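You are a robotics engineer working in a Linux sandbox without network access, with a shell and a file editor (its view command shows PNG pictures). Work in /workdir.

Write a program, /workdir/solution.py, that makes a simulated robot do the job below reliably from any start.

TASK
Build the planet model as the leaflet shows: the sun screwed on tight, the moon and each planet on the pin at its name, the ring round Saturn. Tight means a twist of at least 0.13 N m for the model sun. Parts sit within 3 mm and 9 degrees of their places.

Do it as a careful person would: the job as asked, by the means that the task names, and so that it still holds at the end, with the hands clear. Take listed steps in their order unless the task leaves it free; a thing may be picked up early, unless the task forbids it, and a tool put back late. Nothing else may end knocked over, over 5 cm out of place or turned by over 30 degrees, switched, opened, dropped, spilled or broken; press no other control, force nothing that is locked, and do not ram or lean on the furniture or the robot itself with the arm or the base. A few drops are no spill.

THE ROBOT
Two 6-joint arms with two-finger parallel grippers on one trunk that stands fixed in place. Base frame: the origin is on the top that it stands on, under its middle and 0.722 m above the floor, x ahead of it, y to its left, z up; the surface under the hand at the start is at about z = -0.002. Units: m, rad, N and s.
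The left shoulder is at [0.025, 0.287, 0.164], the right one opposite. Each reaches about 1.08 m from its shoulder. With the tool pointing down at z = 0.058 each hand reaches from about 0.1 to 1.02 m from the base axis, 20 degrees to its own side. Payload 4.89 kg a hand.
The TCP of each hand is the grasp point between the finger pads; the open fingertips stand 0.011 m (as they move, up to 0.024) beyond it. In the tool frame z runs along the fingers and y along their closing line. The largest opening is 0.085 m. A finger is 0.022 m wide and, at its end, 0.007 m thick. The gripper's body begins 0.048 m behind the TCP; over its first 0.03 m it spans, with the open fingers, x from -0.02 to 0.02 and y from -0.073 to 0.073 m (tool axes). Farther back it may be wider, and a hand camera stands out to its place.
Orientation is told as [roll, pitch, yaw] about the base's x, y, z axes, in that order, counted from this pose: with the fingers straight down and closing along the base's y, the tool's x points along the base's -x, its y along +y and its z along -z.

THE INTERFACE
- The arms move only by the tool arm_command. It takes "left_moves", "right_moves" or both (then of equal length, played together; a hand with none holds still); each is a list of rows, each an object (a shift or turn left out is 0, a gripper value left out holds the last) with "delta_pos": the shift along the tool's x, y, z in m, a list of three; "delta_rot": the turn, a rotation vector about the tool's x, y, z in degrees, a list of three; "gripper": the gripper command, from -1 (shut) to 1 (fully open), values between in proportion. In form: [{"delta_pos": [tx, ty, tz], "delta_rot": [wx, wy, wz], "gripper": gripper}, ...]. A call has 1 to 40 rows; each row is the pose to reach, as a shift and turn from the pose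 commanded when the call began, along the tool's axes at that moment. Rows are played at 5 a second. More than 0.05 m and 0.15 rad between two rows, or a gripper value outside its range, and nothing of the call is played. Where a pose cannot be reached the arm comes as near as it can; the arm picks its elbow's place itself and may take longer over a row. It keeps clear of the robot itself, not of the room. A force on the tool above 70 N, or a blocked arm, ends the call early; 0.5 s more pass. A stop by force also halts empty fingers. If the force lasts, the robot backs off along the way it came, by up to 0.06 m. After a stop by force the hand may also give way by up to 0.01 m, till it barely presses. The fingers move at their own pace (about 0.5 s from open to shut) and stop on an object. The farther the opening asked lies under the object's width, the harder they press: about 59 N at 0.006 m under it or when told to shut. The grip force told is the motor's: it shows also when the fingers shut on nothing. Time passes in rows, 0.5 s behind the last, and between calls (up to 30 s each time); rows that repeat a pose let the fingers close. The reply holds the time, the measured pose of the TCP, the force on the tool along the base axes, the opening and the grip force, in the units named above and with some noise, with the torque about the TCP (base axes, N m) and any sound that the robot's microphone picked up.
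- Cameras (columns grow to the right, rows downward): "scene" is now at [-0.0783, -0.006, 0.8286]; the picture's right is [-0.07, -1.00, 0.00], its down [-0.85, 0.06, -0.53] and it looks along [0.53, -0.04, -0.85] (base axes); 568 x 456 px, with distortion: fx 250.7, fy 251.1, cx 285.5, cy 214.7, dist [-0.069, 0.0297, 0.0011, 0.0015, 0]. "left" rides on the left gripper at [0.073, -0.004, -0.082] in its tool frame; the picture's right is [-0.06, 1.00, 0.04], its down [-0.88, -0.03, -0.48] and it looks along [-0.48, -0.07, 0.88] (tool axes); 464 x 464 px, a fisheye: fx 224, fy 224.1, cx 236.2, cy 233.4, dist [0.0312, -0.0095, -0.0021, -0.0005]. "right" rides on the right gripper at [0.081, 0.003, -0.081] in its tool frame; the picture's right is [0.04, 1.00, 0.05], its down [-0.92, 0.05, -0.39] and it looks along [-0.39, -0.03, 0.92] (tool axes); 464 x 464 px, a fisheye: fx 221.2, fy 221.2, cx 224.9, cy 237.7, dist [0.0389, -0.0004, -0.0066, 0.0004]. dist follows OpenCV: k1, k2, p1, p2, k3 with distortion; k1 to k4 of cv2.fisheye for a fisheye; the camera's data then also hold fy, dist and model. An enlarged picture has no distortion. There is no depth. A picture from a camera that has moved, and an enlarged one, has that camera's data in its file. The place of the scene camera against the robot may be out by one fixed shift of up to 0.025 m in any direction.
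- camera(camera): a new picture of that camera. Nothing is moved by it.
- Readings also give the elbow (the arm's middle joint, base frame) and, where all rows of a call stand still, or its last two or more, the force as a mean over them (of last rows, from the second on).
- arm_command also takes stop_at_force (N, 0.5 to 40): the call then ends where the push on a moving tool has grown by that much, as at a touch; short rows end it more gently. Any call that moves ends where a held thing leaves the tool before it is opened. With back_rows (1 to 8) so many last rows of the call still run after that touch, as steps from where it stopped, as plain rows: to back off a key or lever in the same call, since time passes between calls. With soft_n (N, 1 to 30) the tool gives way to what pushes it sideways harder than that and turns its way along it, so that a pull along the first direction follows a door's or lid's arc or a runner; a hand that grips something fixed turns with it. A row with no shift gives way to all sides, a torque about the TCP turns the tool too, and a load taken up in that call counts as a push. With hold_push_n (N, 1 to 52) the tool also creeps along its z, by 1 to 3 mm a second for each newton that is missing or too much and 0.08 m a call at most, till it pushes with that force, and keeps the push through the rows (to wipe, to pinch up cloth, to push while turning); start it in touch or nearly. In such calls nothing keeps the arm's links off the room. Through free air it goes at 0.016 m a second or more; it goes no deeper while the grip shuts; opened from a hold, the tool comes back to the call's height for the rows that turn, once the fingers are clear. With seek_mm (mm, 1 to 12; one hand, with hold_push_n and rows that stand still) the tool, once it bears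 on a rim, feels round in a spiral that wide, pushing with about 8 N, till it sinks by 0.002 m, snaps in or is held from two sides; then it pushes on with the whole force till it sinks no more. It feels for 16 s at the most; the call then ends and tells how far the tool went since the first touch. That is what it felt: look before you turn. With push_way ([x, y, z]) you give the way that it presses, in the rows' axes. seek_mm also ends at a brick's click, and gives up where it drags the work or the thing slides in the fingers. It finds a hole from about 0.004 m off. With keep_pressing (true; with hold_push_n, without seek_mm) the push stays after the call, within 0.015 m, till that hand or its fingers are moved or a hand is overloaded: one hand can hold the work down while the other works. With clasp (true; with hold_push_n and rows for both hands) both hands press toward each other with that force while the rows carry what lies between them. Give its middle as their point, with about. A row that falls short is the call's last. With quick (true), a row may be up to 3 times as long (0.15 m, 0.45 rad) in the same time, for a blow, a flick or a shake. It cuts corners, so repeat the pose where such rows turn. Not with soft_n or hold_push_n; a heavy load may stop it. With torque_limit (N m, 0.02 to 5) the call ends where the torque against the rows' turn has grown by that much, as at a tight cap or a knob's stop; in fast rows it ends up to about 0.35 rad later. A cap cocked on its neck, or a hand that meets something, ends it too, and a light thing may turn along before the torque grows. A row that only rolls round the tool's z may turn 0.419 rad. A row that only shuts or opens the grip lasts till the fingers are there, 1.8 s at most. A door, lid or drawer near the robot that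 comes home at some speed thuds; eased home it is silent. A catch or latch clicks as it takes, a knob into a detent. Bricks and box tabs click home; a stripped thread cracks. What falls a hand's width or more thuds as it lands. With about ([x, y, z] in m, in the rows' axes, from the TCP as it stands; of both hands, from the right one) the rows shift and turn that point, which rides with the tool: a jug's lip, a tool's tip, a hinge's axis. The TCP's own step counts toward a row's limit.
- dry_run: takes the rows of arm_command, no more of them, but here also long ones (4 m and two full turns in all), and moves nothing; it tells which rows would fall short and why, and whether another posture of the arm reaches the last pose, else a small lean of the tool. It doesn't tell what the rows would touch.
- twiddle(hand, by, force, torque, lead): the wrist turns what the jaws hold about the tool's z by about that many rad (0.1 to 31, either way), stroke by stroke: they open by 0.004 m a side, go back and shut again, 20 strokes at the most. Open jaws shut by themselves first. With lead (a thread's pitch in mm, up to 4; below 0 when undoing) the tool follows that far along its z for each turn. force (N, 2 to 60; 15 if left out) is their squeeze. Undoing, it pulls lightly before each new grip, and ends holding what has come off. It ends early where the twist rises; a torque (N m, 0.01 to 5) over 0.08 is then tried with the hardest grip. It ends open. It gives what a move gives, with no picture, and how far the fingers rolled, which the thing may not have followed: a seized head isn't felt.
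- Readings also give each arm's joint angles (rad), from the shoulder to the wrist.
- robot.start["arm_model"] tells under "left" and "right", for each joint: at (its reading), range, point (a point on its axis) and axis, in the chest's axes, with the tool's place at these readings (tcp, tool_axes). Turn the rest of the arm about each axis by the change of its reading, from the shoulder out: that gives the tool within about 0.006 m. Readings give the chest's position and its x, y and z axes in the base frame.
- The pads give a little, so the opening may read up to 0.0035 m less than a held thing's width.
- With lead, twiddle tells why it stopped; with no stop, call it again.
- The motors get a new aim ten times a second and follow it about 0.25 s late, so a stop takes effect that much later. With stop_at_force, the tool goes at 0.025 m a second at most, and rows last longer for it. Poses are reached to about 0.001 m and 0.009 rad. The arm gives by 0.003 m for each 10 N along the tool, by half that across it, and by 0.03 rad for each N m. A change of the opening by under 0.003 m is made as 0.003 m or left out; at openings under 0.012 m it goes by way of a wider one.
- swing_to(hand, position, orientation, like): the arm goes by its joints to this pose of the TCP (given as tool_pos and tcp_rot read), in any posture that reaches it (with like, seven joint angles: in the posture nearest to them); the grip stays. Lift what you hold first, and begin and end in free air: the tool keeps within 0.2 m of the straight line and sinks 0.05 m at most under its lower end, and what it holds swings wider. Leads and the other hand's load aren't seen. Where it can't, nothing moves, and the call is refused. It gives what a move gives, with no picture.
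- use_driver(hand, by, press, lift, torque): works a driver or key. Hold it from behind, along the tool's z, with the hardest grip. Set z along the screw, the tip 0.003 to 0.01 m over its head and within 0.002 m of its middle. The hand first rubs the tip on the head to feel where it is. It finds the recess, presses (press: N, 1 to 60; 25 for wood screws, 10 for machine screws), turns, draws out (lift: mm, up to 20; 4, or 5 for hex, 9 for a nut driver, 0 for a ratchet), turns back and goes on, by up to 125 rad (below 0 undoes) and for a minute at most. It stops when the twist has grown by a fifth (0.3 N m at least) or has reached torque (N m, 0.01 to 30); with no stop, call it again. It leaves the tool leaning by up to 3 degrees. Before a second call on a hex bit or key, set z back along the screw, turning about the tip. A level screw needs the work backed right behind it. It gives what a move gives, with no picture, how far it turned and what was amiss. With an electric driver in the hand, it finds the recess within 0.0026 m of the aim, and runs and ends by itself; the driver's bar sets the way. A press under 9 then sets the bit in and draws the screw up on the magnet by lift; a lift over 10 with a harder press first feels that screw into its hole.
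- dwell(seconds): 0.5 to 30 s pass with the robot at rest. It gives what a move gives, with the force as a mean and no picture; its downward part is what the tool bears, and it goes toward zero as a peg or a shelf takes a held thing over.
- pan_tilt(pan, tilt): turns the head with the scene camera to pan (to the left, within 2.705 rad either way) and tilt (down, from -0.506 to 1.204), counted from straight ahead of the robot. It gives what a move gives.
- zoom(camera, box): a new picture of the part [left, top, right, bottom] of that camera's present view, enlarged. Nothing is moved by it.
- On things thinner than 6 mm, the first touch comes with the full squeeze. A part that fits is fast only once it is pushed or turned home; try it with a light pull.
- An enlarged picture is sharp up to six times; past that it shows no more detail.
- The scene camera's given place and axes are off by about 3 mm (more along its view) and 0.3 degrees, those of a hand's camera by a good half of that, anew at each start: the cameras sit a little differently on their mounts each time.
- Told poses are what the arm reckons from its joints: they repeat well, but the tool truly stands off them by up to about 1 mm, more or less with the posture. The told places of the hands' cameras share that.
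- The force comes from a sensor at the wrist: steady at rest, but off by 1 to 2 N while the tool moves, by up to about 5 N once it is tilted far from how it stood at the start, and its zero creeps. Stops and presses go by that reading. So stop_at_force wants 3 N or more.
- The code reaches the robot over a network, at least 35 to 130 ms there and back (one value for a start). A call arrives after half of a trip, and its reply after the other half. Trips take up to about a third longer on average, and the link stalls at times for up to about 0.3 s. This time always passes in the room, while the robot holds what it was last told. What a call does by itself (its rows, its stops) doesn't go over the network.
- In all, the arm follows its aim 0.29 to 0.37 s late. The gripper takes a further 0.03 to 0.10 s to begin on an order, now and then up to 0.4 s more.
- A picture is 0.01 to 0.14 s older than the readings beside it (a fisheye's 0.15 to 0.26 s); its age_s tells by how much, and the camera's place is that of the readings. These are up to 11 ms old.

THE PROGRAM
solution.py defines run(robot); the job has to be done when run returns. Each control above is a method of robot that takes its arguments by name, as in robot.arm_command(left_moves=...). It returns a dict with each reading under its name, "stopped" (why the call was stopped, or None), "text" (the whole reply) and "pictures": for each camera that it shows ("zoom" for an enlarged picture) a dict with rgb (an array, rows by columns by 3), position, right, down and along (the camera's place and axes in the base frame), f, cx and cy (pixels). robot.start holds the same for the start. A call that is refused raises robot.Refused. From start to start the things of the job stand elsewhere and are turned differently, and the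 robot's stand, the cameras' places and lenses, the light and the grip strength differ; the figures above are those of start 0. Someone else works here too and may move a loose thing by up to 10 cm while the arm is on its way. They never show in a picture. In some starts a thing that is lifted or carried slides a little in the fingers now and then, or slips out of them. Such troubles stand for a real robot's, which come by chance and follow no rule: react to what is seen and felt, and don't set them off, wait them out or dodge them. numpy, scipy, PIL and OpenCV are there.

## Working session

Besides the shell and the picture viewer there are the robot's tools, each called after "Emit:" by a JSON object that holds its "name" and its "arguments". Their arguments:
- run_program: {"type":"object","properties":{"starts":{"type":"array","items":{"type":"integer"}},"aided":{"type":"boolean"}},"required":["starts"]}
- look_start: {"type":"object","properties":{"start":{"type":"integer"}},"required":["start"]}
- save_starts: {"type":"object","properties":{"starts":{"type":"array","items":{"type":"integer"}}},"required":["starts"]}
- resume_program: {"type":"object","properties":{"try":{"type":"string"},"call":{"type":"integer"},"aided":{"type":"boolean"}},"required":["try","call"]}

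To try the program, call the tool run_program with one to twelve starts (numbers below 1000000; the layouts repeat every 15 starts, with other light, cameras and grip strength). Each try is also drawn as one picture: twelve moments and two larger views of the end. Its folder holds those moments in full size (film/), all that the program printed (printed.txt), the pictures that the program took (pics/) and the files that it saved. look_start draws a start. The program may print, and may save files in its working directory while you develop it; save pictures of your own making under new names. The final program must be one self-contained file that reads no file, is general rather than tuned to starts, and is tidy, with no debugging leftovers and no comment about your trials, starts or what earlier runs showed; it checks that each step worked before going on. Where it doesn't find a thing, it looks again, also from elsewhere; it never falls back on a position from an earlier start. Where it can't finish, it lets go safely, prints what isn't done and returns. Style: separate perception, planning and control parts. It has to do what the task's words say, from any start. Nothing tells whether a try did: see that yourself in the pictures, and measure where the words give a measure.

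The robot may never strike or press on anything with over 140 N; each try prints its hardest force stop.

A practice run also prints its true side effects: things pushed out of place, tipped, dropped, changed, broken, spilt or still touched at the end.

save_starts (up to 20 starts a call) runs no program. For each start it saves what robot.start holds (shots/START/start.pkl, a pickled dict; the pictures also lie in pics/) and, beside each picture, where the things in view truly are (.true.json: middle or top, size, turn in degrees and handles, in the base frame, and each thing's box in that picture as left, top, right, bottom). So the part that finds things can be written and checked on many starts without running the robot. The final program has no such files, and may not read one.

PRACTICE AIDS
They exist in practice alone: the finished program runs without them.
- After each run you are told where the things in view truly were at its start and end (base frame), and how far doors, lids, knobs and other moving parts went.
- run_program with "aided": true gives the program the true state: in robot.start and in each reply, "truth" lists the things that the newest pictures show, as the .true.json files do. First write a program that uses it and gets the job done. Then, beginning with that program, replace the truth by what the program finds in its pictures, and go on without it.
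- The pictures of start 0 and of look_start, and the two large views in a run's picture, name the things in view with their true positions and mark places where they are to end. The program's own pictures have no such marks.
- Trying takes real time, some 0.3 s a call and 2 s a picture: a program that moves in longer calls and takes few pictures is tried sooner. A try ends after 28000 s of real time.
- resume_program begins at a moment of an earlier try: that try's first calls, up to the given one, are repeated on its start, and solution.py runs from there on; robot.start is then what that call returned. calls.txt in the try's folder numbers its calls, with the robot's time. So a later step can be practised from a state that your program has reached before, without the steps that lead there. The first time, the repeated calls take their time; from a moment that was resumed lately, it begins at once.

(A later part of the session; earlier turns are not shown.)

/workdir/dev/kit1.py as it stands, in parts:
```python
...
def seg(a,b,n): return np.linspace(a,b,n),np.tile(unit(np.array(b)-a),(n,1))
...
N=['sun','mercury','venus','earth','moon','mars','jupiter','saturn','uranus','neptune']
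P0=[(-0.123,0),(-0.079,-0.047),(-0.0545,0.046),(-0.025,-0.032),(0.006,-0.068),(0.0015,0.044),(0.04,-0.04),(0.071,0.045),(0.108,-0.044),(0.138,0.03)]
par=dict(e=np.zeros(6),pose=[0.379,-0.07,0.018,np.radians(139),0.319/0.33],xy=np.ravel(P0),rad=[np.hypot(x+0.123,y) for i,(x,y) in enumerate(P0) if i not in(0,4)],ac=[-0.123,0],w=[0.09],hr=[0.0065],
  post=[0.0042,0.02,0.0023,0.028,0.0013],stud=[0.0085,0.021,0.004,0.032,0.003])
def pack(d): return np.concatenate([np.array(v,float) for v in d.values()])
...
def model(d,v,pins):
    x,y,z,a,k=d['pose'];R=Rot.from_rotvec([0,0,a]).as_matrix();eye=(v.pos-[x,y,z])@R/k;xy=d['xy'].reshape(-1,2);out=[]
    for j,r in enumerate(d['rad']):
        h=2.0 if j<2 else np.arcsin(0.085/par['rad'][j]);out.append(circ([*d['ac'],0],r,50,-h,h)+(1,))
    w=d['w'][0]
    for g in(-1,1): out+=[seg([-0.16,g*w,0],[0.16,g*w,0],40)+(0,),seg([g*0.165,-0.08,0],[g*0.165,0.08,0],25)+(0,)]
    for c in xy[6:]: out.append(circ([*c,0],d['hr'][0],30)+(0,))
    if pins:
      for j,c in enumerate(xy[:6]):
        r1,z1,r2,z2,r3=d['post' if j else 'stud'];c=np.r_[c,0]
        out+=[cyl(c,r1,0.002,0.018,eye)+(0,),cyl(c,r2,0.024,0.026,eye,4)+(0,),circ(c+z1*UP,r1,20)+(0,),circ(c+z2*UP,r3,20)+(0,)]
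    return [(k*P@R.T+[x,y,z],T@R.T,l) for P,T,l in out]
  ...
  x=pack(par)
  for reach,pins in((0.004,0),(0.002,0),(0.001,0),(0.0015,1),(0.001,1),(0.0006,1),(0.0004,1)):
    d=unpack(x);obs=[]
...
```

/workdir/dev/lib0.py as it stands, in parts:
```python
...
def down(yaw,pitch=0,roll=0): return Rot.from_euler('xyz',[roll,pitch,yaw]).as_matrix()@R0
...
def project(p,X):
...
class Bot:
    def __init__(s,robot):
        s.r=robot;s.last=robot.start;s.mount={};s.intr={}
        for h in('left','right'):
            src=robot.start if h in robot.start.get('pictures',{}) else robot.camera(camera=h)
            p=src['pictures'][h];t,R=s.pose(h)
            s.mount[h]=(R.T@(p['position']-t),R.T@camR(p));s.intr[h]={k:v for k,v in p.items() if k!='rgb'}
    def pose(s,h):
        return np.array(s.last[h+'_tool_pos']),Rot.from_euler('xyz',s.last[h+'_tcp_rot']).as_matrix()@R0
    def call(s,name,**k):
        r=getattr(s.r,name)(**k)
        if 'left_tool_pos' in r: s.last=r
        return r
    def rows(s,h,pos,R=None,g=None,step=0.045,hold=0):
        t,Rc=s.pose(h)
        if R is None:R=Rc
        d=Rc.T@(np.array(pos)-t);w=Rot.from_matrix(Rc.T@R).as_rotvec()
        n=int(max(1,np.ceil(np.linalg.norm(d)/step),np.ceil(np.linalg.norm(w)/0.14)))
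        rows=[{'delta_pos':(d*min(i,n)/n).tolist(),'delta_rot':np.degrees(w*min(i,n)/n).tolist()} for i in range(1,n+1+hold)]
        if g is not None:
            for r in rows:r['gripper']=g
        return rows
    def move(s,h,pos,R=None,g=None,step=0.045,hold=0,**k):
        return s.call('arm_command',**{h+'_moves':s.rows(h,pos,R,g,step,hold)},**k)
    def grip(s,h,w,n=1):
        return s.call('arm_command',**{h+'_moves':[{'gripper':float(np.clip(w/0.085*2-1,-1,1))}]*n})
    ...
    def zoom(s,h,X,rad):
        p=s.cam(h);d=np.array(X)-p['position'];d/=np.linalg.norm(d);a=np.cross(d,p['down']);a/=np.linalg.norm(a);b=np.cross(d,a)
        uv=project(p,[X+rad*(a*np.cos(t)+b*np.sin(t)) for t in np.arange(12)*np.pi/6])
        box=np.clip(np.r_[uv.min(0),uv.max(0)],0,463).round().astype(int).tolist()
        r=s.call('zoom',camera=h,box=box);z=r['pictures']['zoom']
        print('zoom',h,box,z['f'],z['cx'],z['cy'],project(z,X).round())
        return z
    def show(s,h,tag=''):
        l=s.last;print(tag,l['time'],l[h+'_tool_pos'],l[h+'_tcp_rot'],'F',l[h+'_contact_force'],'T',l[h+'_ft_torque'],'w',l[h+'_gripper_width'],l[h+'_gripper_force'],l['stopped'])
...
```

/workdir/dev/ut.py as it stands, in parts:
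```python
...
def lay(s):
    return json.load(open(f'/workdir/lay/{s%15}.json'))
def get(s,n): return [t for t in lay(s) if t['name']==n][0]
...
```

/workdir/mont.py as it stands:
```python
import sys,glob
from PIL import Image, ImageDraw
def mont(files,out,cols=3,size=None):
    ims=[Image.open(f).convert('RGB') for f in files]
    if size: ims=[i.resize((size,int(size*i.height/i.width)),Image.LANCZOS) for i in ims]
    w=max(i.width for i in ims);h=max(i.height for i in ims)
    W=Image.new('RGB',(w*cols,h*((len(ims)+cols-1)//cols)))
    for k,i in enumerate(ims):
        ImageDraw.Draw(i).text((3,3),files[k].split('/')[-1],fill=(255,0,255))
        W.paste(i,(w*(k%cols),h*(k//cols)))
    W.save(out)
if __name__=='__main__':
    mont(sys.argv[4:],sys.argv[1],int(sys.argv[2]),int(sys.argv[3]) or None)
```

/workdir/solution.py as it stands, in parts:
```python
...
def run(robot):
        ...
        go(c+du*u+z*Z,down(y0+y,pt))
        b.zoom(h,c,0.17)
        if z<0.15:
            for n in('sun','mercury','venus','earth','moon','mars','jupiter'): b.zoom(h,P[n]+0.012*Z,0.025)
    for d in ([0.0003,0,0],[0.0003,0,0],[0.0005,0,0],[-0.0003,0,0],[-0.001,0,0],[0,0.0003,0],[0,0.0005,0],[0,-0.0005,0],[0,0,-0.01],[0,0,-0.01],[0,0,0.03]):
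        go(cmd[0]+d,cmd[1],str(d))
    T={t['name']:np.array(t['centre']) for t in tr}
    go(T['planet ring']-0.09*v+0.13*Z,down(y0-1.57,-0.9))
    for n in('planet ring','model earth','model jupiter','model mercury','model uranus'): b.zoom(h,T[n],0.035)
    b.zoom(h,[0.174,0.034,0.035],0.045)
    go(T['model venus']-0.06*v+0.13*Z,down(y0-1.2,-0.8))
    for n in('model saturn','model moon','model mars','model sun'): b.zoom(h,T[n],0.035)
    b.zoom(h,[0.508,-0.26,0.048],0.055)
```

View /workdir/pics/a.png

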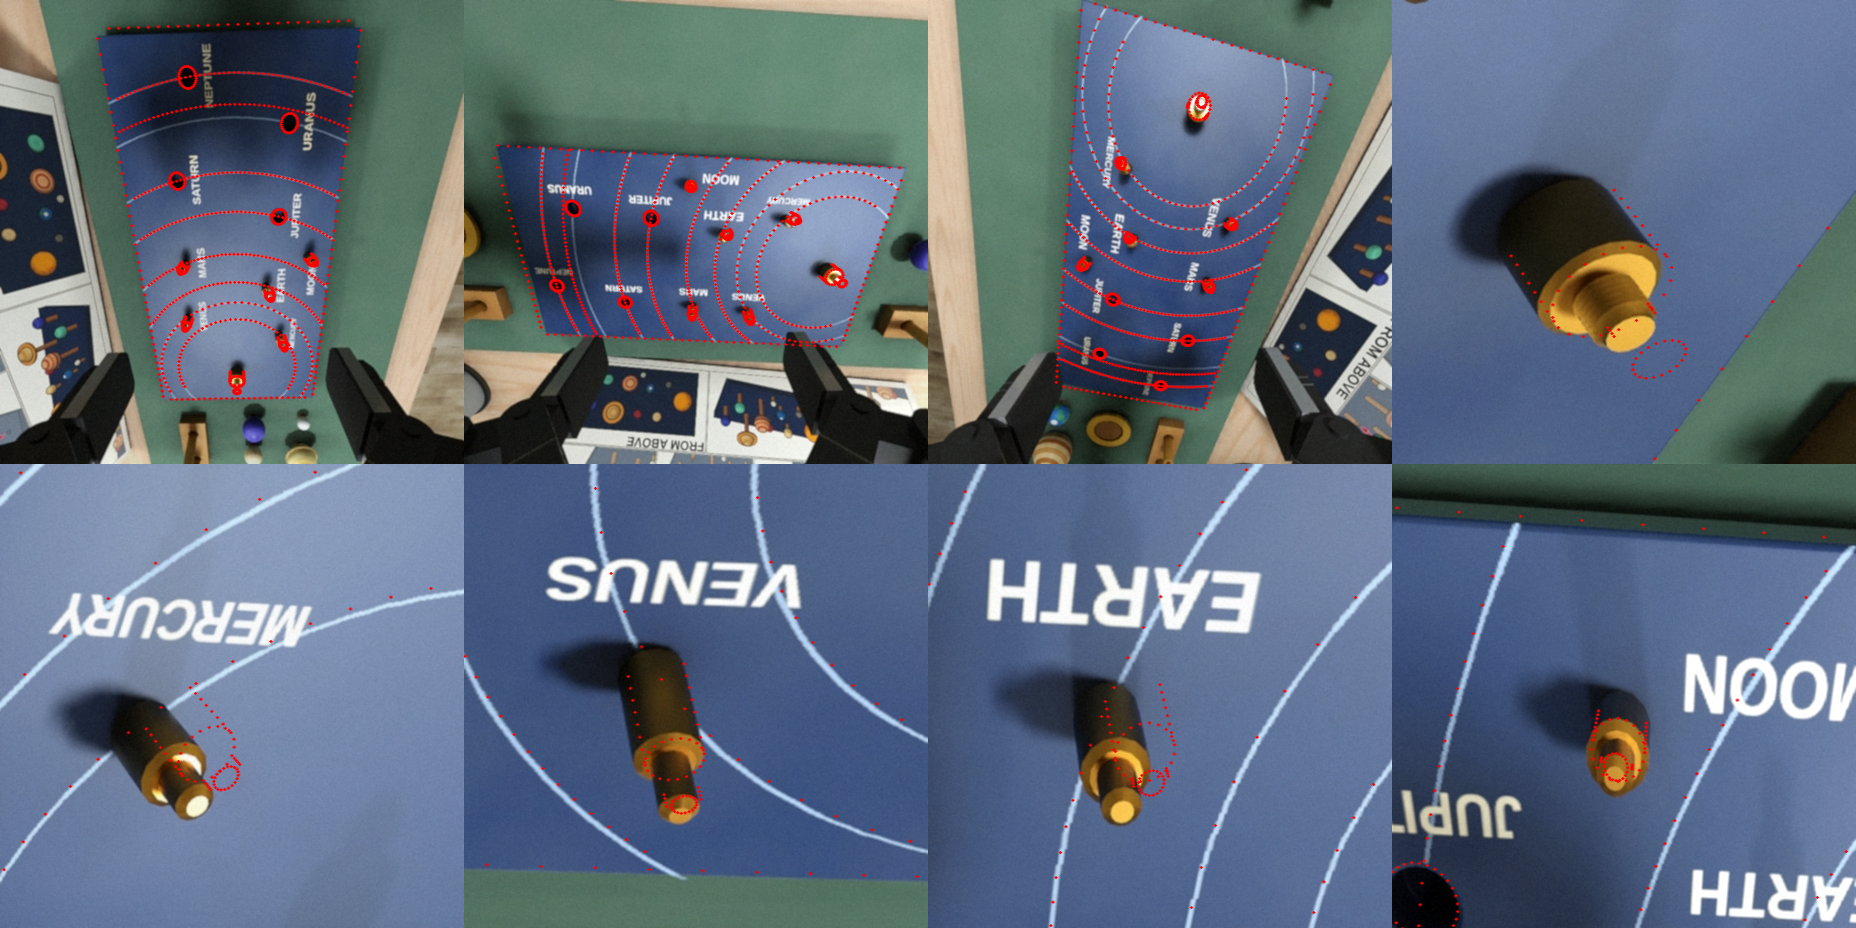

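```bash
cd /workdir/dev; python3 - <<'E'
s=open('kit1.py').read()
s=s.replace("P0=[(-0.123,0),(-0.079,-0.047),(-0.0545,0.046),(-0.025,-0.032),(0.006,-0.068),(0.0015,0.044),(0.04,-0.04),(0.071,0.045),(0.108,-0.044),(0.138,0.03)]",
"P0=[(-0.123,0),(-0.0745,-0.044),(-0.0532,0.0473),(-0.0217,-0.0305),(0.007,-0.0665),(0.002,0.045),(0.0418,-0.0397),(0.0716,0.0447),(0.1092,-0.0446),(0.138,0.0297)]")
s=s.replace("e=np.zeros(6),pose=[0.379,-0.07,0.018,np.radians(139),0.319/0.33]","e=np.array([0,-.76,-1.6,-3.6,2.3,-3.8])/1000,pose=[0.3784,-0.0684,0.022,2.4232,0.97]")
s=s.replace("post=[0.0042,0.02,0.0023,0.028,0.0013],stud=[0.0085,0.021,0.004,0.032,0.003]","post=[0.004,0.02,0.0023,0.028,0.0013],stud=[0.008,0.018,0.004,0.0285,0.003]").replace("hr=[0.0065]","hr=[0.0062]")
s=s.replace("""    for g in(-1,1): out+=[seg([-0.16,g*w,0],[0.16,g*w,0],40)+(0,),seg([g*0.165,-0.08,0],[g*0.165,0.08,0],25)+(0,)]""",
"""    if not hasattr(v,'eye'): v.eye=eye
    for g in(-1,1):
        if g*v.eye[1]<0.08:out+=[seg([-0.16,g*w,0],[0.16,g*w,0],40)+(0,)]
        if g*v.eye[0]<0.155:out+=[seg([g*0.165,-0.08,0],[g*0.165,0.08,0],25)+(0,)]""")
s=s.replace("((0.004,0),(0.002,0),(0.001,0),(0.0015,1),(0.001,1),(0.0006,1),(0.0004,1))","((0.0015,0),(0.001,1),(0.001,1),(0.0007,1),(0.0006,1),(0.0004,1))")
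open('kit1.py','w').write(s)
E
time python3 kit1.py
```

```text
0.0015 0.1255917490666798 3313
0.001 0.162512622037502 6080
0.001 0.1404649701892176 6139
0.0007 0.12724001131300922 6198
0.0006 0.12458686416531997 6191
0.0004 0.11708393127773342 6197
e [ 0.02  0.23 -3.86 -3.53  1.79 -1.8 ]
pose [ 378.44  -68.41   24.11 2421.11  971.54]
xy [-123.01    0.15  -75.33  -44.56  -53.5    47.77  -21.73  -29.66    7.06
  -67.41    2.11   44.78   41.6   -39.64   71.43   44.89  109.01  -44.5
  137.87   29.88]
rad [ 65.43  84.42 105.73 133.07 169.77 199.94 236.89 263.11]
ac [-123.24    0.18]
w [88.91]
hr [6.2]
post [ 4.36 16.64  2.44 26.84  1.42]
stud [ 7.79 16.49  3.85 26.88  2.96]
[  0.    65.37  84.26 105.58 146.57 132.84 169.35 199.53 236.28 262.57] [  0.   -43.15  34.41 -16.4  -27.45  19.63 -13.59  12.96 -10.89   6.5 ]
real	2m8.873s
user	2m11.759s
sys	0m0.184s
```

View /workdir/pics/a.png

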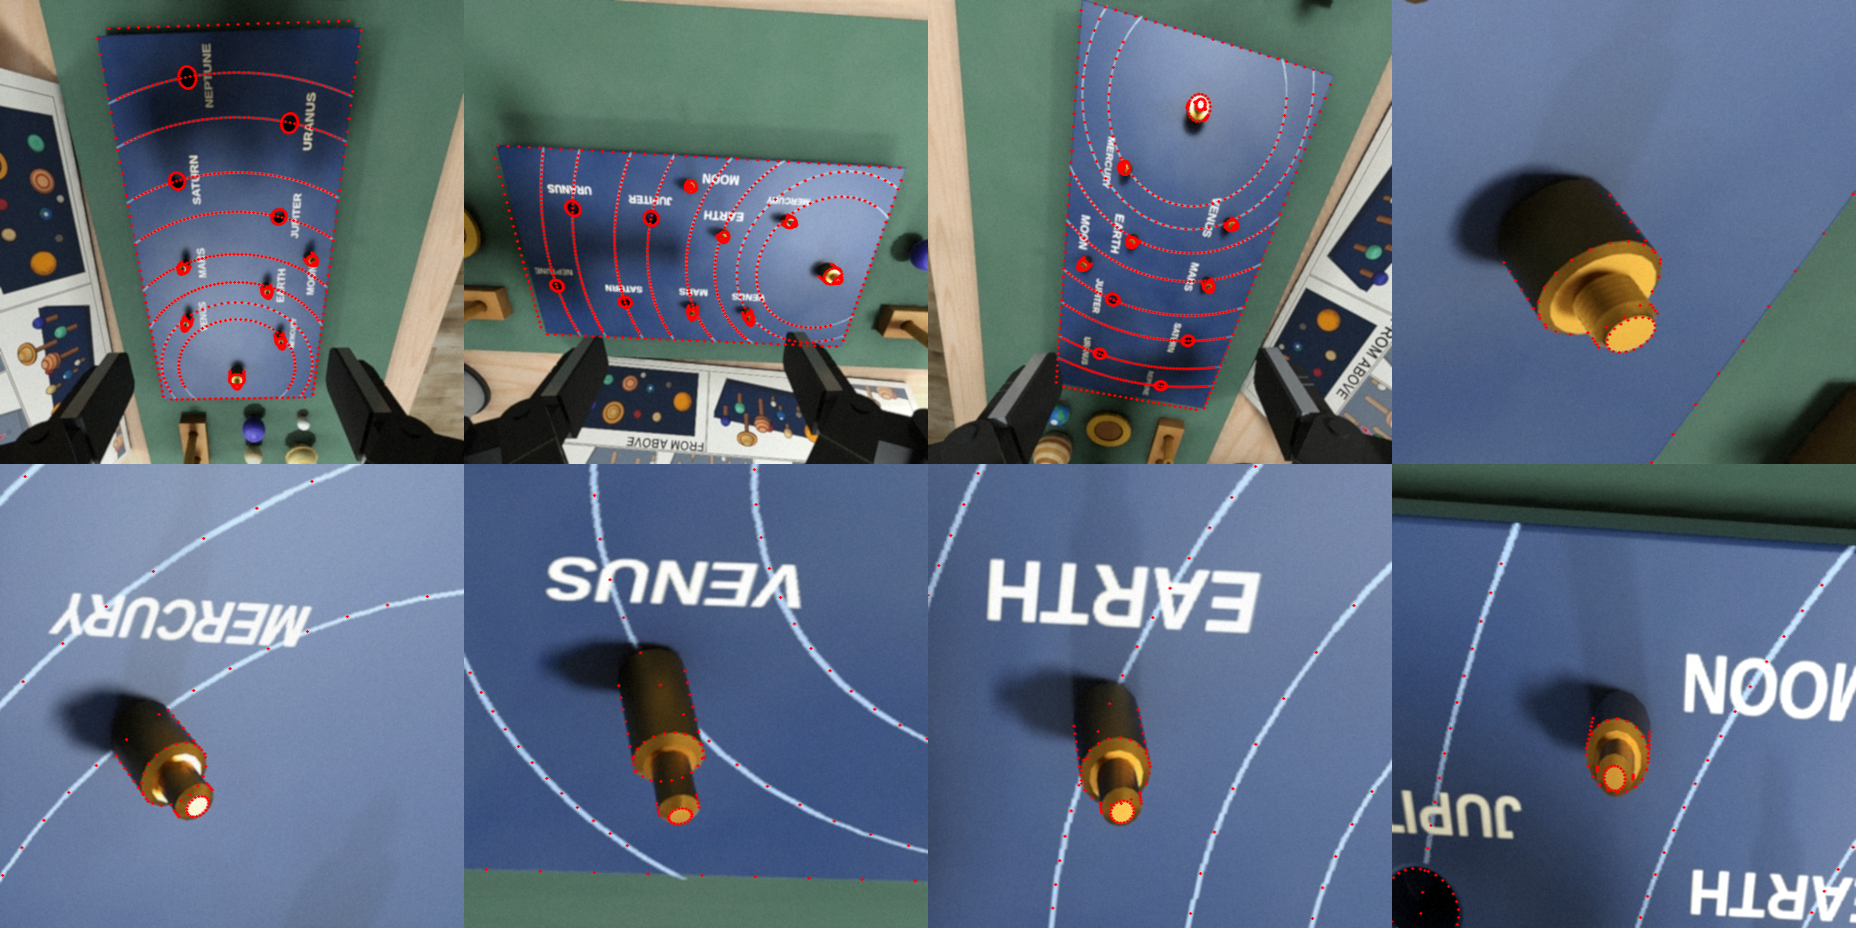

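```bash
cd /workdir; python3 -c "
import sys;sys.path.insert(0,'dev')
from ut import *
import collections
D=collections.defaultdict(list)
for s in range(15):
    b=get(s,'planet model base');k=b['size'][0]/0.33;z0=(b['foot_top_z'][0]+b['foot_top_z'][1]-0.047*k+b['centre'][2]-0.0235*k)/3
    for t in lay(s): D[t['name']].append(np.r_[t['size'],np.array(t['foot_top_z'])-z0,t['centre'][2]-z0]/k*1000)
for n,v in D.items():print(n,np.mean(v,0).round(2))
"
cat > dev/e4.py <<'E'
def run(robot):
    b=Bot(robot);tr=list(robot.start['truth']);h='left'
    cmd=list(b.pose(h))
    def sync(): cmd[:]=b.pose(h)
    def go(p,R=None,tag=None,step=0.045,**kw):
        R=cmd[1] if R is None else R
        p=np.array(p,float);d=cmd[1].T@(p-cmd[0]);w=Rot.from_matrix(cmd[1].T@R).as_rotvec()
        n=int(max(1,np.ceil(np.linalg.norm(d)/step),np.ceil(np.linalg.norm(w)/0.14)))
        b.call('arm_command',left_moves=[{'delta_pos':(d*i/n).tolist(),'delta_rot':np.degrees(w*i/n).tolist()} for i in range(1,n+1)],**kw)
        cmd[:]=[p,R]
        if tag is not None or b.last['stopped']: rep(f'{tag} cmdz {p[2]:.4f}')
    def rep(tag):
        b.show(h,tag);ex=[l for l in b.last['text'].split('\n') if not l.startswith(('left','right','time','chest','head'))]
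        if ex:print('   ',ex)
    b.move('right',[0.2,-0.18,0.48],down(0))
    a=2.4215;u=np.array([np.cos(a),np.sin(a),0]);v=np.array([-u[1],u[0],0]);c=np.array([0.37844,-0.06841,0.0238])-0.001*u;Z=np.array([0,0,1.]);k=0.964
    y0=a-np.pi
    P={'sun':(-123,0),'earth':(-21,-30),'moon':(8,-68),'saturn':(73,45)}
    P={n:c+k*(x*u+y*v)/1000 for n,(x,y) in P.items()}
    T={t['name']:np.array(t['centre']) for t in tr}
    def pick(p,w,y=y0):
        p=np.array(p)+[0,0.001,0];go([p[0],p[1],0.15],down(y));b.grip(h,w);go(p,None,'down');b.zoom(h,p-0.01*Z,0.04);b.grip(h,0);rep('closed');b.zoom(h,p-0.01*Z,0.04)
        for dz in(0.002,0.003,0.005,0.01):go(cmd[0]+dz*Z,None,'lift')
        go([p[0],p[1],0.16]);b.zoom(h,p-0.01*Z,0.04)
    def showit():
        p,R=cmd;go([0.3,0.1,0.25]);go([0.3,0.1,0.3],down(0.3,1.75))
        uv=project(robot.start['pictures']['scene'],b.pose('left')[0]+0.02*b.pose('left')[1][:,2])[0]
        b.call('zoom',camera='scene',box=[uv[0]-35,uv[1]-30,uv[0]+35,uv[1]+30]);go([0.3,0.1,0.25],R)
    def put(p,n,w):
        go([p[0],p[1],0.16]);go(p+0.002*Z);go(cmd[0]+p+0.002*Z-b.pose(h)[0]);print('aim',p);b.zoom(h,p-0.02*Z,0.04)
        for i in range(n):
            go(cmd[0]-0.0015*Z,None,'push')
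            if abs(b.last['left_contact_force'][2])>35:break
        b.zoom(h,p-0.03*Z,0.04)
        for i in range(12):
            go(cmd[0]+0.002*Z,None,'back')
            if abs(b.last['left_contact_force'][2])<4:break
        go(cmd[0]+0.0015*Z,None,'pull');go(cmd[0]-0.003*Z,None,'push')
        b.grip(h,w);go([p[0],p[1],0.16])
    pick(T['model sun']+[0,0,0.006],0.07);showit()
    p=P['sun']+(0.027*k+0.024*k+0.0075)*Z
    go([p[0],p[1],0.16],down(y0-1.5));go(p+0.003*Z);go(cmd[0]+p+0.003*Z-b.pose(h)[0],None,'above');print('aim',p)
    b.call('arm_command',left_moves=[{}]*10,hold_push_n=6);rep('push')
    b.zoom(h,p-0.01*Z,0.05)
    for i in range(3):
        b.call('twiddle',hand=h,by=31,force=20,torque=0.2,lead=1.25);rep('tw');b.zoom(h,p-0.01*Z,0.05)
    sync();b.grip(h,0.07);go([p[0],p[1],0.16])
    pick(T['model earth']+[0,0,0.012],0.04);showit()
    put(P['earth']+(0.027*k+0.012*k+0.012)*Z,20,0.04)
    pick([0.508,-0.26,0.08],0.03)
    put(P['saturn']+(0.073)*Z,25,0.03)
    print([t for t in b.call('camera',camera='scene')['truth'] if t['name'] in('model earth','model sun','long rod')])
E
cat dev/lib0.py dev/e4.py > solution.py
```

```text
model mercury [18.34 18.34 17.02  7.02 24.17 15.49]
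model venus [24.79 24.79 23.48  7.02 30.35 18.82]
model earth [26.74 26.74 25.43  7.02 32.44 19.86]
model moon [15.91 15.91 13.69  7.02 20.98 14.03]
model mars [21.88 21.88 20.35  7.02 27.3  17.16]
long rod [12.08 11.6  83.91  3.06 87.1  45.08]
model jupiter [46.89 46.89 44.38  7.02 51.47 29.31]
model saturn [43.62 43.62 35.91  7.02 42.93 25.14]
planet ring [58.   56.61  4.17  8.06 12.09 10.07]
short rod [12.08 11.6  57.03  3.06 60.08 31.54]
model uranus [30.91 30.91 29.24  7.02 36.4  21.67]
model neptune [29.87 29.87 28.2   7.02 35.42 21.33]
model sun [53.76 53.76 50.84 -0.   51.05 25.5 ]
planet model base [330.   180.04  46.96  -0.    47.02  23.48]
leaflet [437.8  201.18 276.23  -8.89 267.62 129.33]
green work board [800.43 319.97  25.08  -8.93  16.14   3.1 ]
```

Emit:
{"name": "run_program", "arguments": {"starts": [4], "aided": true}}

```text
start 4: the program ran to its end; ended at 139 s after 133 calls; force stops 0; side effects: none; picture: runs/008_start4/film.png
truly, at the start (base frame, m): model mercury middle [0.153, 0.155, 0.019], turned 113.0 degrees; model venus middle [0.588, -0.228, 0.022], turned -21.0 degrees; model earth middle [0.278, 0.129, 0.023], turned -158.0 degrees; model moon middle [0.589, -0.146, 0.018], turned 32.0 degrees; model mars middle [0.673, -0.219, 0.021], turned 168.0 degrees; long rod middle [0.508, -0.26, 0.048], turned -61.0 degrees; model jupiter middle [0.234, 0.167, 0.032], turned 139.0 degrees; long rod middle [0.544, -0.292, 0.048], turned -132.0 degrees; model saturn middle [0.629, -0.181, 0.028], turned 139.0 degrees; planet ring middle [0.218, 0.097, 0.014], turned 126.0 degrees; short rod middle [0.138, 0.065, 0.035], turned -149.0 degrees; model uranus middle [0.187, 0.209, 0.025], turned 160.0 degrees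; short rod middle [0.174, 0.034, 0.035], turned 15.0 degrees; model neptune middle [0.548, -0.193, 0.025], turned 178.0 degrees; model sun middle [0.629, -0.318, 0.029], turned -95.0 degrees; leaflet middle [0.269, -0.292, 0.128], turned 135.0 degrees
truly, at the end (base frame, m): model mercury middle [0.153, 0.155, 0.019], turned 113.0 degrees; model venus middle [0.588, -0.228, 0.022], turned -21.0 degrees; model earth middle [0.414, -0.061, 0.053], turned -157.0 degrees; model moon middle [0.59, -0.146, 0.018], turned 32.0 degrees; model mars middle [0.673, -0.219, 0.021], turned 168.0 degrees; long rod middle [0.298, -0.055, 0.05], turned -65.0 degrees; model jupiter middle [0.234, 0.167, 0.032], turned 139.0 degrees; long rod middle [0.544, -0.292, 0.048], turned -132.0 degrees; model saturn middle [0.629, -0.181, 0.028], turned 139.0 degrees; planet ring middle [0.218, 0.097, 0.014], turned 126.0 degrees; short rod middle [0.138, 0.065, 0.035], turned -149.0 degrees; model uranus middle [0.187, 0.209, 0.025], turned 160.0 degrees; short rod middle [0.174, 0.033, 0.035], turned 15.0 degrees; model neptune middle [0.548, -0.193, 0.025], turned 178.0 degrees; model sun middle [0.635, -0.318, 0.029], turned -112.0 degrees; planet model base middle [0.38, -0.07, 0.027], turned 138.0 degrees
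7 124.9 [0.2978, -0.0557, 0.0822] [0.0, 0.001, -0.721] F [-4.2, 5.9, 30.1] T [0.24, 0.18, 0.04] w 0.0117 49.0 None
push cmdz 0.0692 125.8 [0.298, -0.056, 0.0816] [-0.003, -0.005, -0.721] F [-5.2, 4.0, 32.2] T [0.12, 0.12, 0.02] w 0.0117 48.8 None
push cmdz 0.0677 126.7 [0.2982, -0.0563, 0.0812] [-0.002, -0.009, -0.721] F [-3.2, 3.7, 33.9] T [0.15, 0.08, 0.02] w 0.0117 48.6 None
push cmdz 0.0662 127.5 [0.2988, -0.0565, 0.08] [-0.002, -0.011, -0.721] F [-3.3, 3.7, 35.0] T [0.17, 0.03, 0.02] w 0.0112 48.9 None
push cmdz 0.0647 128.4 [0.2993, -0.0572, 0.0787] [-0.002, -0.011, -0.721] F [-2.5, 3.5, 35.4] T [0.13, 0.04, -0.01] w 0.0112 49.2 None
zoom left [146, 190, 290, 334] 628.4 248.1 93.8 [[234. 215.]]
back cmdz 0.0667 129.4 [0.2992, -0.0569, 0.0787] [-0.003, -0.016, -0.721] F [-0.7, 0.5, 31.0] T [-0.02, -0.07, -0.01] w 0.0112 48.8 None
back cmdz 0.0687 130.3 [0.2992, -0.0568, 0.0787] [-0.003, -0.016, -0.721] F [0.5, -0.7, 25.9] T [-0.08, -0.07, -0.01] w 0.0112 49.1 None
back cmdz 0.0707 131.2 [0.2991, -0.0567, 0.0787] [-0.003, -0.016, -0.721] F [1.8, -1.4, 18.5] T [-0.15, -0.11, -0.01] w 0.0112 49.2 None
back cmdz 0.0727 132.1 [0.299, -0.0569, 0.0787] [0.0, -0.014, -0.721] F [1.7, -0.8, 16.4] T [0.0, -0.22, -0.01] w 0.0112 49.0 None
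back cmdz 0.0747 133.0 [0.299, -0.0563, 0.0785] [-0.004, -0.016, -0.721] F [1.5, -1.7, 9.6] T [-0.22, -0.22, 0.0] w 0.0112 49.4 None
back cmdz 0.0767 133.9 [0.2989, -0.0564, 0.0785] [-0.002, -0.012, -0.721] F [2.1, -2.0, 4.1] T [-0.19, -0.19, -0.01] w 0.0112 48.8 None
back cmdz 0.0787 134.8 [0.2991, -0.0564, 0.0785] [-0.003, -0.011, -0.721] F [2.2, -2.6, 1.8] T [-0.17, -0.14, -0.01] w 0.0112 48.7 None
pull cmdz 0.0802 135.7 [0.2989, -0.0558, 0.0795] [-0.002, -0.007, -0.721] F [2.3, -1.5, -1.0] T [-0.16, -0.1, -0.01] w 0.0112 49.1 None
push cmdz 0.0772 136.6 [0.2987, -0.0554, 0.0784] [-0.004, -0.009, -0.721] F [2.0, -1.8, 4.5] T [-0.1, -0.06, 0.0] w 0.0112 48.8 None
[{'name': 'model earth', 'centre': [0.414, -0.061, 0.053], 'size': [0.026, 0.026, 0.024], 'yaw': -157.0, 'tilt': 0, 'foot_top_z': [0.041, 0.065]}, {'name': 'long rod', 'centre': [0.297, -0.055, 0.05], 'size': [0.012, 0.011, 0.081], 'yaw': -65.0, 'tilt': 0, 'foot_top_z': [0.009, 0.09]}, {'name': 'long rod', 'centre': [0.544, -0.292, 0.048], 'size': [0.012, 0.011, 0.081], 'yaw': -132.0, 'tilt': 0, 'foot_top_z': [0.007, 0.088]}, {'name': 'model sun', 'centre': [0.635, -0.318, 0.029], 'size': [0.052, 0.052, 0.049], 'yaw': -112.0, 'tilt': 0, 'foot_top_z': [0.004, 0.053]}]
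```

```bash
cd /workdir; grep -v ^zoom runs/008_start4/printed.txt | sed -E 's/ T \[[^]]*\]//' | head -75 | cut -c1-260; python3 mont.py pics/a.png 6 310 runs/008_start4/pics/*zoom.png
```

```text
down cmdz 0.0350 8.4 [0.6234, -0.2738, 0.0412] [0.0, -0.003, -0.67] F [-0.1, 0.4, 0.1] w 0.0704 0.2 None
closed 9.8 [0.623, -0.2742, 0.0414] [0.0, -0.005, -0.669] F [-0.1, 0.1, -0.1] w 0.0 38.2 None
lift cmdz 0.0370 10.7 [0.6231, -0.2743, 0.0436] [0.0, -0.005, -0.669] F [-0.1, 0.1, -0.7] w 0.0 38.4 None
lift cmdz 0.0400 11.6 [0.6228, -0.2742, 0.0467] [0.0, -0.005, -0.669] F [0.2, -0.1, -0.4] w 0.0 38.4 None
lift cmdz 0.0450 12.5 [0.623, -0.2742, 0.0518] [0.0, -0.005, -0.669] F [0.1, -0.3, -1.0] w 0.0 38.1 None
lift cmdz 0.0550 13.4 [0.6228, -0.2742, 0.0611] [0.0, -0.005, -0.669] F [0.2, 0.2, -0.6] w 0.0 38.0 None
above cmdz 0.0781 30.6 [0.4704, -0.1468, 0.0838] [0.0, 0.002, -2.169] F [-0.3, 0.2, 0.0] w 0.0 38.6 None
aim [ 0.46832761 -0.14726227  0.080464  ]
push 33.3 [0.4703, -0.1466, 0.0733] [0.002, 0.0, -2.169] F [-1.7, 2.1, 6.7] w 0.0 38.0 None
tw 35.6 [0.47, -0.1465, 0.0733] [0.002, 0.0, -2.169] F [-0.2, -0.2, 0.0] w 0.0 38.4 the jaws are shut, and hold nothing
    ['fingers rolled: 0.0', 'strokes: 0', 'stopped: the jaws are shut, and hold nothing']
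tw 37.8 [0.47, -0.1466, 0.0733] [0.002, 0.0, -2.169] F [0.1, 0.0, 0.1] w 0.0 39.1 the jaws are shut, and hold nothing
    ['fingers rolled: 0.0', 'strokes: 0', 'stopped: the jaws are shut, and hold nothing']
tw 40.1 [0.47, -0.1466, 0.0733] [0.002, 0.0, -2.169] F [0.6, -0.2, 0.1] w 0.0 38.2 the jaws are shut, and hold nothing
    ['fingers rolled: 0.0', 'strokes: 0', 'stopped: the jaws are shut, and hold nothing']
down cmdz 0.0350 48.0 [0.2774, 0.1309, 0.0344] [0.003, 0.0, -0.719] F [-0.3, -0.2, 0.2] w 0.04 0.0 None
closed 49.2 [0.2771, 0.1305, 0.0348] [0.001, -0.002, -0.719] F [-1.5, -2.1, 0.8] w 0.0255 48.6 None
lift cmdz 0.0370 50.1 [0.2772, 0.1304, 0.0348] [0.002, 0.002, -0.719] F [-2.7, -1.3, -1.8] w 0.0255 48.9 None
lift cmdz 0.0400 51.0 [0.2774, 0.1302, 0.0379] [0.002, 0.0, -0.719] F [-2.2, -1.7, -2.6] w 0.0255 48.9 None
lift cmdz 0.0450 51.9 [0.2776, 0.1303, 0.044] [0.003, -0.002, -0.719] F [0.4, -0.1, -0.7] w 0.0255 48.5 None
lift cmdz 0.0550 52.8 [0.2777, 0.1303, 0.0542] [0.003, -0.002, -0.719] F [0.3, 0.1, -0.7] w 0.0255 48.8 None
aim [ 0.41348148 -0.06067899  0.073396  ]
push cmdz 0.0749 67.1 [0.4137, -0.0606, 0.074] [-0.004, 0.0, -0.723] F [-0.3, 0.1, -0.3] w 0.0255 48.8 None
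push cmdz 0.0734 68.0 [0.4135, -0.0606, 0.073] [-0.004, 0.0, -0.723] F [0.0, 0.2, 0.1] w 0.0255 48.8 None
push cmdz 0.0719 68.9 [0.4135, -0.0604, 0.0724] [-0.004, 0.002, -0.723] F [-1.0, 1.0, 2.3] w 0.0255 48.4 None
push cmdz 0.0704 69.8 [0.4131, -0.0603, 0.072] [-0.004, 0.002, -0.723] F [-2.1, 1.5, 4.9] w 0.0255 49.0 None
push cmdz 0.0689 70.7 [0.4126, -0.0601, 0.0686] [-0.004, 0.002, -0.723] F [-0.8, 0.0, 0.1] w 0.0255 48.2 None
push cmdz 0.0674 71.6 [0.4129, -0.0601, 0.0676] [-0.005, 0.003, -0.723] F [-3.4, 0.8, 1.4] w 0.0255 49.4 None
push cmdz 0.0659 72.5 [0.4128, -0.0601, 0.0658] [-0.004, 0.0, -0.723] F [-0.2, 0.4, 0.5] w 0.0255 48.1 None
push cmdz 0.0644 73.4 [0.4129, -0.06, 0.0648] [-0.004, 0.0, -0.723] F [-0.8, 0.5, 1.8] w 0.0255 48.8 None
push cmdz 0.0629 74.3 [0.4129, -0.0601, 0.0648] [-0.004, 0.002, -0.723] F [-3.9, 1.6, 5.9] w 0.0255 48.7 None
push cmdz 0.0614 75.2 [0.4129, -0.0601, 0.0647] [-0.003, -0.002, -0.723] F [-1.9, 1.5, 7.4] w 0.0255 49.1 None
push cmdz 0.0599 76.1 [0.4129, -0.0601, 0.0647] [-0.002, -0.002, -0.723] F [-3.0, 2.9, 12.4] w 0.0255 48.9 None
push cmdz 0.0584 77.0 [0.4129, -0.0601, 0.0647] [-0.002, -0.002, -0.723] F [-3.6, 3.4, 14.8] w 0.0255 48.8 None
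push cmdz 0.0569 77.9 [0.4129, -0.0601, 0.0647] [-0.002, -0.003, -0.723] F [-4.9, 4.4, 19.5] w 0.0255 49.2 None
push cmdz 0.0554 78.8 [0.4129, -0.0602, 0.0647] [-0.002, -0.003, -0.723] F [-5.2, 5.0, 21.8] w 0.0255 48.9 None
push cmdz 0.0539 79.8 [0.413, -0.0602, 0.0647] [0.0, -0.003, -0.723] F [-6.5, 6.1, 26.5] w 0.0255 48.7 None
push cmdz 0.0524 80.7 [0.413, -0.0603, 0.0647] [0.0, -0.005, -0.723] F [-6.8, 6.5, 28.9] w 0.0255 49.3 None
push cmdz 0.0509 81.5 [0.4131, -0.0603, 0.0647] [0.0, -0.005, -0.723] F [-8.4, 7.5, 33.8] w 0.0255 49.2 None
push cmdz 0.0494 82.5 [0.4131, -0.0604, 0.0646] [0.0, -0.007, -0.724] F [-8.7, 8.2, 35.9] w 0.0255 49.2 None
back cmdz 0.0514 83.4 [0.4132, -0.0605, 0.0646] [0.0, -0.006, -0.723] F [-8.1, 7.4, 33.8] w 0.0255 49.0 None
back cmdz 0.0534 84.3 [0.4133, -0.0605, 0.0646] [0.0, -0.006, -0.723] F [-7.2, 6.7, 29.0] w 0.0255 48.5 None
back cmdz 0.0554 85.2 [0.4133, -0.0607, 0.0647] [0.0, -0.006, -0.723] F [-5.7, 5.5, 24.0] w 0.0255 49.0 None
back cmdz 0.0574 86.1 [0.4134, -0.0607, 0.0647] [-0.002, -0.004, -0.723] F [-4.4, 4.2, 19.2] w 0.0255 49.1 None
back cmdz 0.0594 87.0 [0.4134, -0.0607, 0.0647] [-0.002, -0.004, -0.723] F [-3.2, 3.1, 14.7] w 0.0255 48.3 None
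back cmdz 0.0614 87.9 [0.4135, -0.0607, 0.0647] [-0.002, -0.002, -0.723] F [-2.3, 2.1, 9.9] w 0.0255 48.6 None
back cmdz 0.0634 88.8 [0.4135, -0.0608, 0.0647] [-0.004, -0.002, -0.723] F [-0.8, 0.9, 5.2] w 0.0255 48.0 None
back cmdz 0.0654 89.7 [0.4135, -0.0608, 0.0647] [-0.004, 0.0, -0.723] F [0.5, 0.1, 0.7] w 0.0255 49.2 None
pull cmdz 0.0669 90.6 [0.4135, -0.0607, 0.0664] [-0.004, 0.0, -0.723] F [-0.1, 0.4, 0.1] w 0.0255 48.3 None
push cmdz 0.0639 91.5 [0.4134, -0.0609, 0.0644] [-0.004, 0.0, -0.723] F [-0.8, 0.7, 2.8] w 0.0255 49.0 None
down cmdz 0.0800 97.7 [0.5078, -0.2583, 0.0803] [-0.002, 0.002, -0.722] F [0.1, 0.3, 0.0] w 0.0297 0.0 None
closed 98.9 [0.5077, -0.2584, 0.0805] [-0.004, 0.002, -0.722] F [-0.4, -0.4, 0.8] w 0.0117 48.6 None
lift cmdz 0.0820 99.9 [0.5077, -0.2583, 0.0822] [-0.004, 0.002, -0.722] F [-0.2, -0.2, -0.4] w 0.0117 48.9 None
lift cmdz 0.0850 100.8 [0.5078, -0.2588, 0.0854] [-0.002, 0.002, -0.722] F [-0.2, 0.3, -0.4] w 0.0117 48.6 None
lift cmdz 0.0900 101.6 [0.5078, -0.2583, 0.0903] [-0.002, 0.002, -0.722] F [-0.1, 0.2, -0.6] w 0.0117 48.6 None
lift cmdz 0.1000 102.5 [0.508, -0.2585, 0.0999] [-0.002, 0.002, -0.722] F [-0.1, 0.2, -0.2] w 0.0117 49.0 None
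aim [ 0.29768284 -0.05527302  0.0968    ]
push cmdz 0.0977 108.7 [0.2975, -0.0549, 0.0974] [-0.002, 0.002, -0.722] F [0.4, 0.4, -0.1] w 0.0117 48.9 None
push cmdz 0.0962 109.6 [0.2974, -0.055, 0.0952] [-0.002, 0.002, -0.722] F [-0.2, 0.8, 0.1] w 0.0117 48.6 None
push cmdz 0.0947 110.5 [0.2976, -0.0551, 0.0941] [-0.002, 0.002, -0.722] F [-0.1, 0.5, -0.1] w 0.0117 49.0 None
push cmdz 0.0932 111.4 [0.2974, -0.055, 0.093] [-0.002, 0.002, -0.722] F [0.2, 0.3, -0.1] w 0.0117 49.0 None
push cmdz 0.0917 112.3 [0.2975, -0.0549, 0.0907] [-0.002, 0.002, -0.722] F [-0.1, 0.4, 0.0] w 0.0117 49.3 None
push cmdz 0.0902 113.2 [0.2975, -0.0549, 0.0898] [-0.002, 0.002, -0.722] F [0.0, 0.4, -0.3] w 0.0117 48.9 None
push cmdz 0.0887 114.1 [0.2975, -0.0549, 0.0881] [-0.002, 0.002, -0.722] F [0.1, 0.4, -0.3] w 0.0117 48.4 None
push cmdz 0.0872 115.0 [0.2972, -0.055, 0.087] [-0.002, 0.002, -0.722] F [-0.4, 0.0, 0.3] w 0.0117 49.0 None
push cmdz 0.0857 115.9 [0.2973, -0.0552, 0.0851] [-0.002, 0.002, -0.722] F [0.1, 0.0, 0.3] w 0.0117 48.4 None
push cmdz 0.0842 116.8 [0.2972, -0.0552, 0.0837] [-0.002, 0.002, -0.722] F [0.6, 0.6, -0.2] w 0.0117 48.9 None
push cmdz 0.0827 117.7 [0.2974, -0.055, 0.0821] [-0.002, 0.002, -0.722] F [-0.1, 0.1, 1.2] w 0.0117 48.6 None
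push cmdz 0.0812 118.6 [0.2974, -0.0551, 0.0821] [-0.002, 0.002, -0.722] F [-0.3, 0.2, 2.9] w 0.0117 49.1 None
push cmdz 0.0797 119.5 [0.2975, -0.0552, 0.0821] [-0.002, 0.003, -0.722] F [-1.3, 1.3, 8.0] w 0.0117 49.0 None
push cmdz 0.0782 120.4 [0.2975, -0.0553, 0.0821] [-0.002, 0.003, -0.722] F [-1.3, 2.2, 10.4] w 0.0117 49.1 None
push cmdz 0.0767 121.3 [0.2975, -0.0553, 0.0821] [0.0, 0.003, -0.722] F [-2.9, 3.5, 15.7] w 0.0117 48.8 None
push cmdz 0.0752 122.2 [0.2975, -0.0554, 0.0821] [0.0, 0.003, -0.722] F [-2.8, 4.3, 18.0] w 0.0117 48.8 None
push cmdz 0.0737 123.1 [0.2975, -0.0555, 0.0821] [0.0, 0.003, -0.722] F [-4.1, 5.3, 23.1] w 0.0117 49.1 None
push cmdz 0.0722 124.0 [0.2975, -0.0554, 0.0823] [0.0, 0.003, -0.721] F [-4.6, 5.6, 25.2] w 0.0117 49.0 None
```

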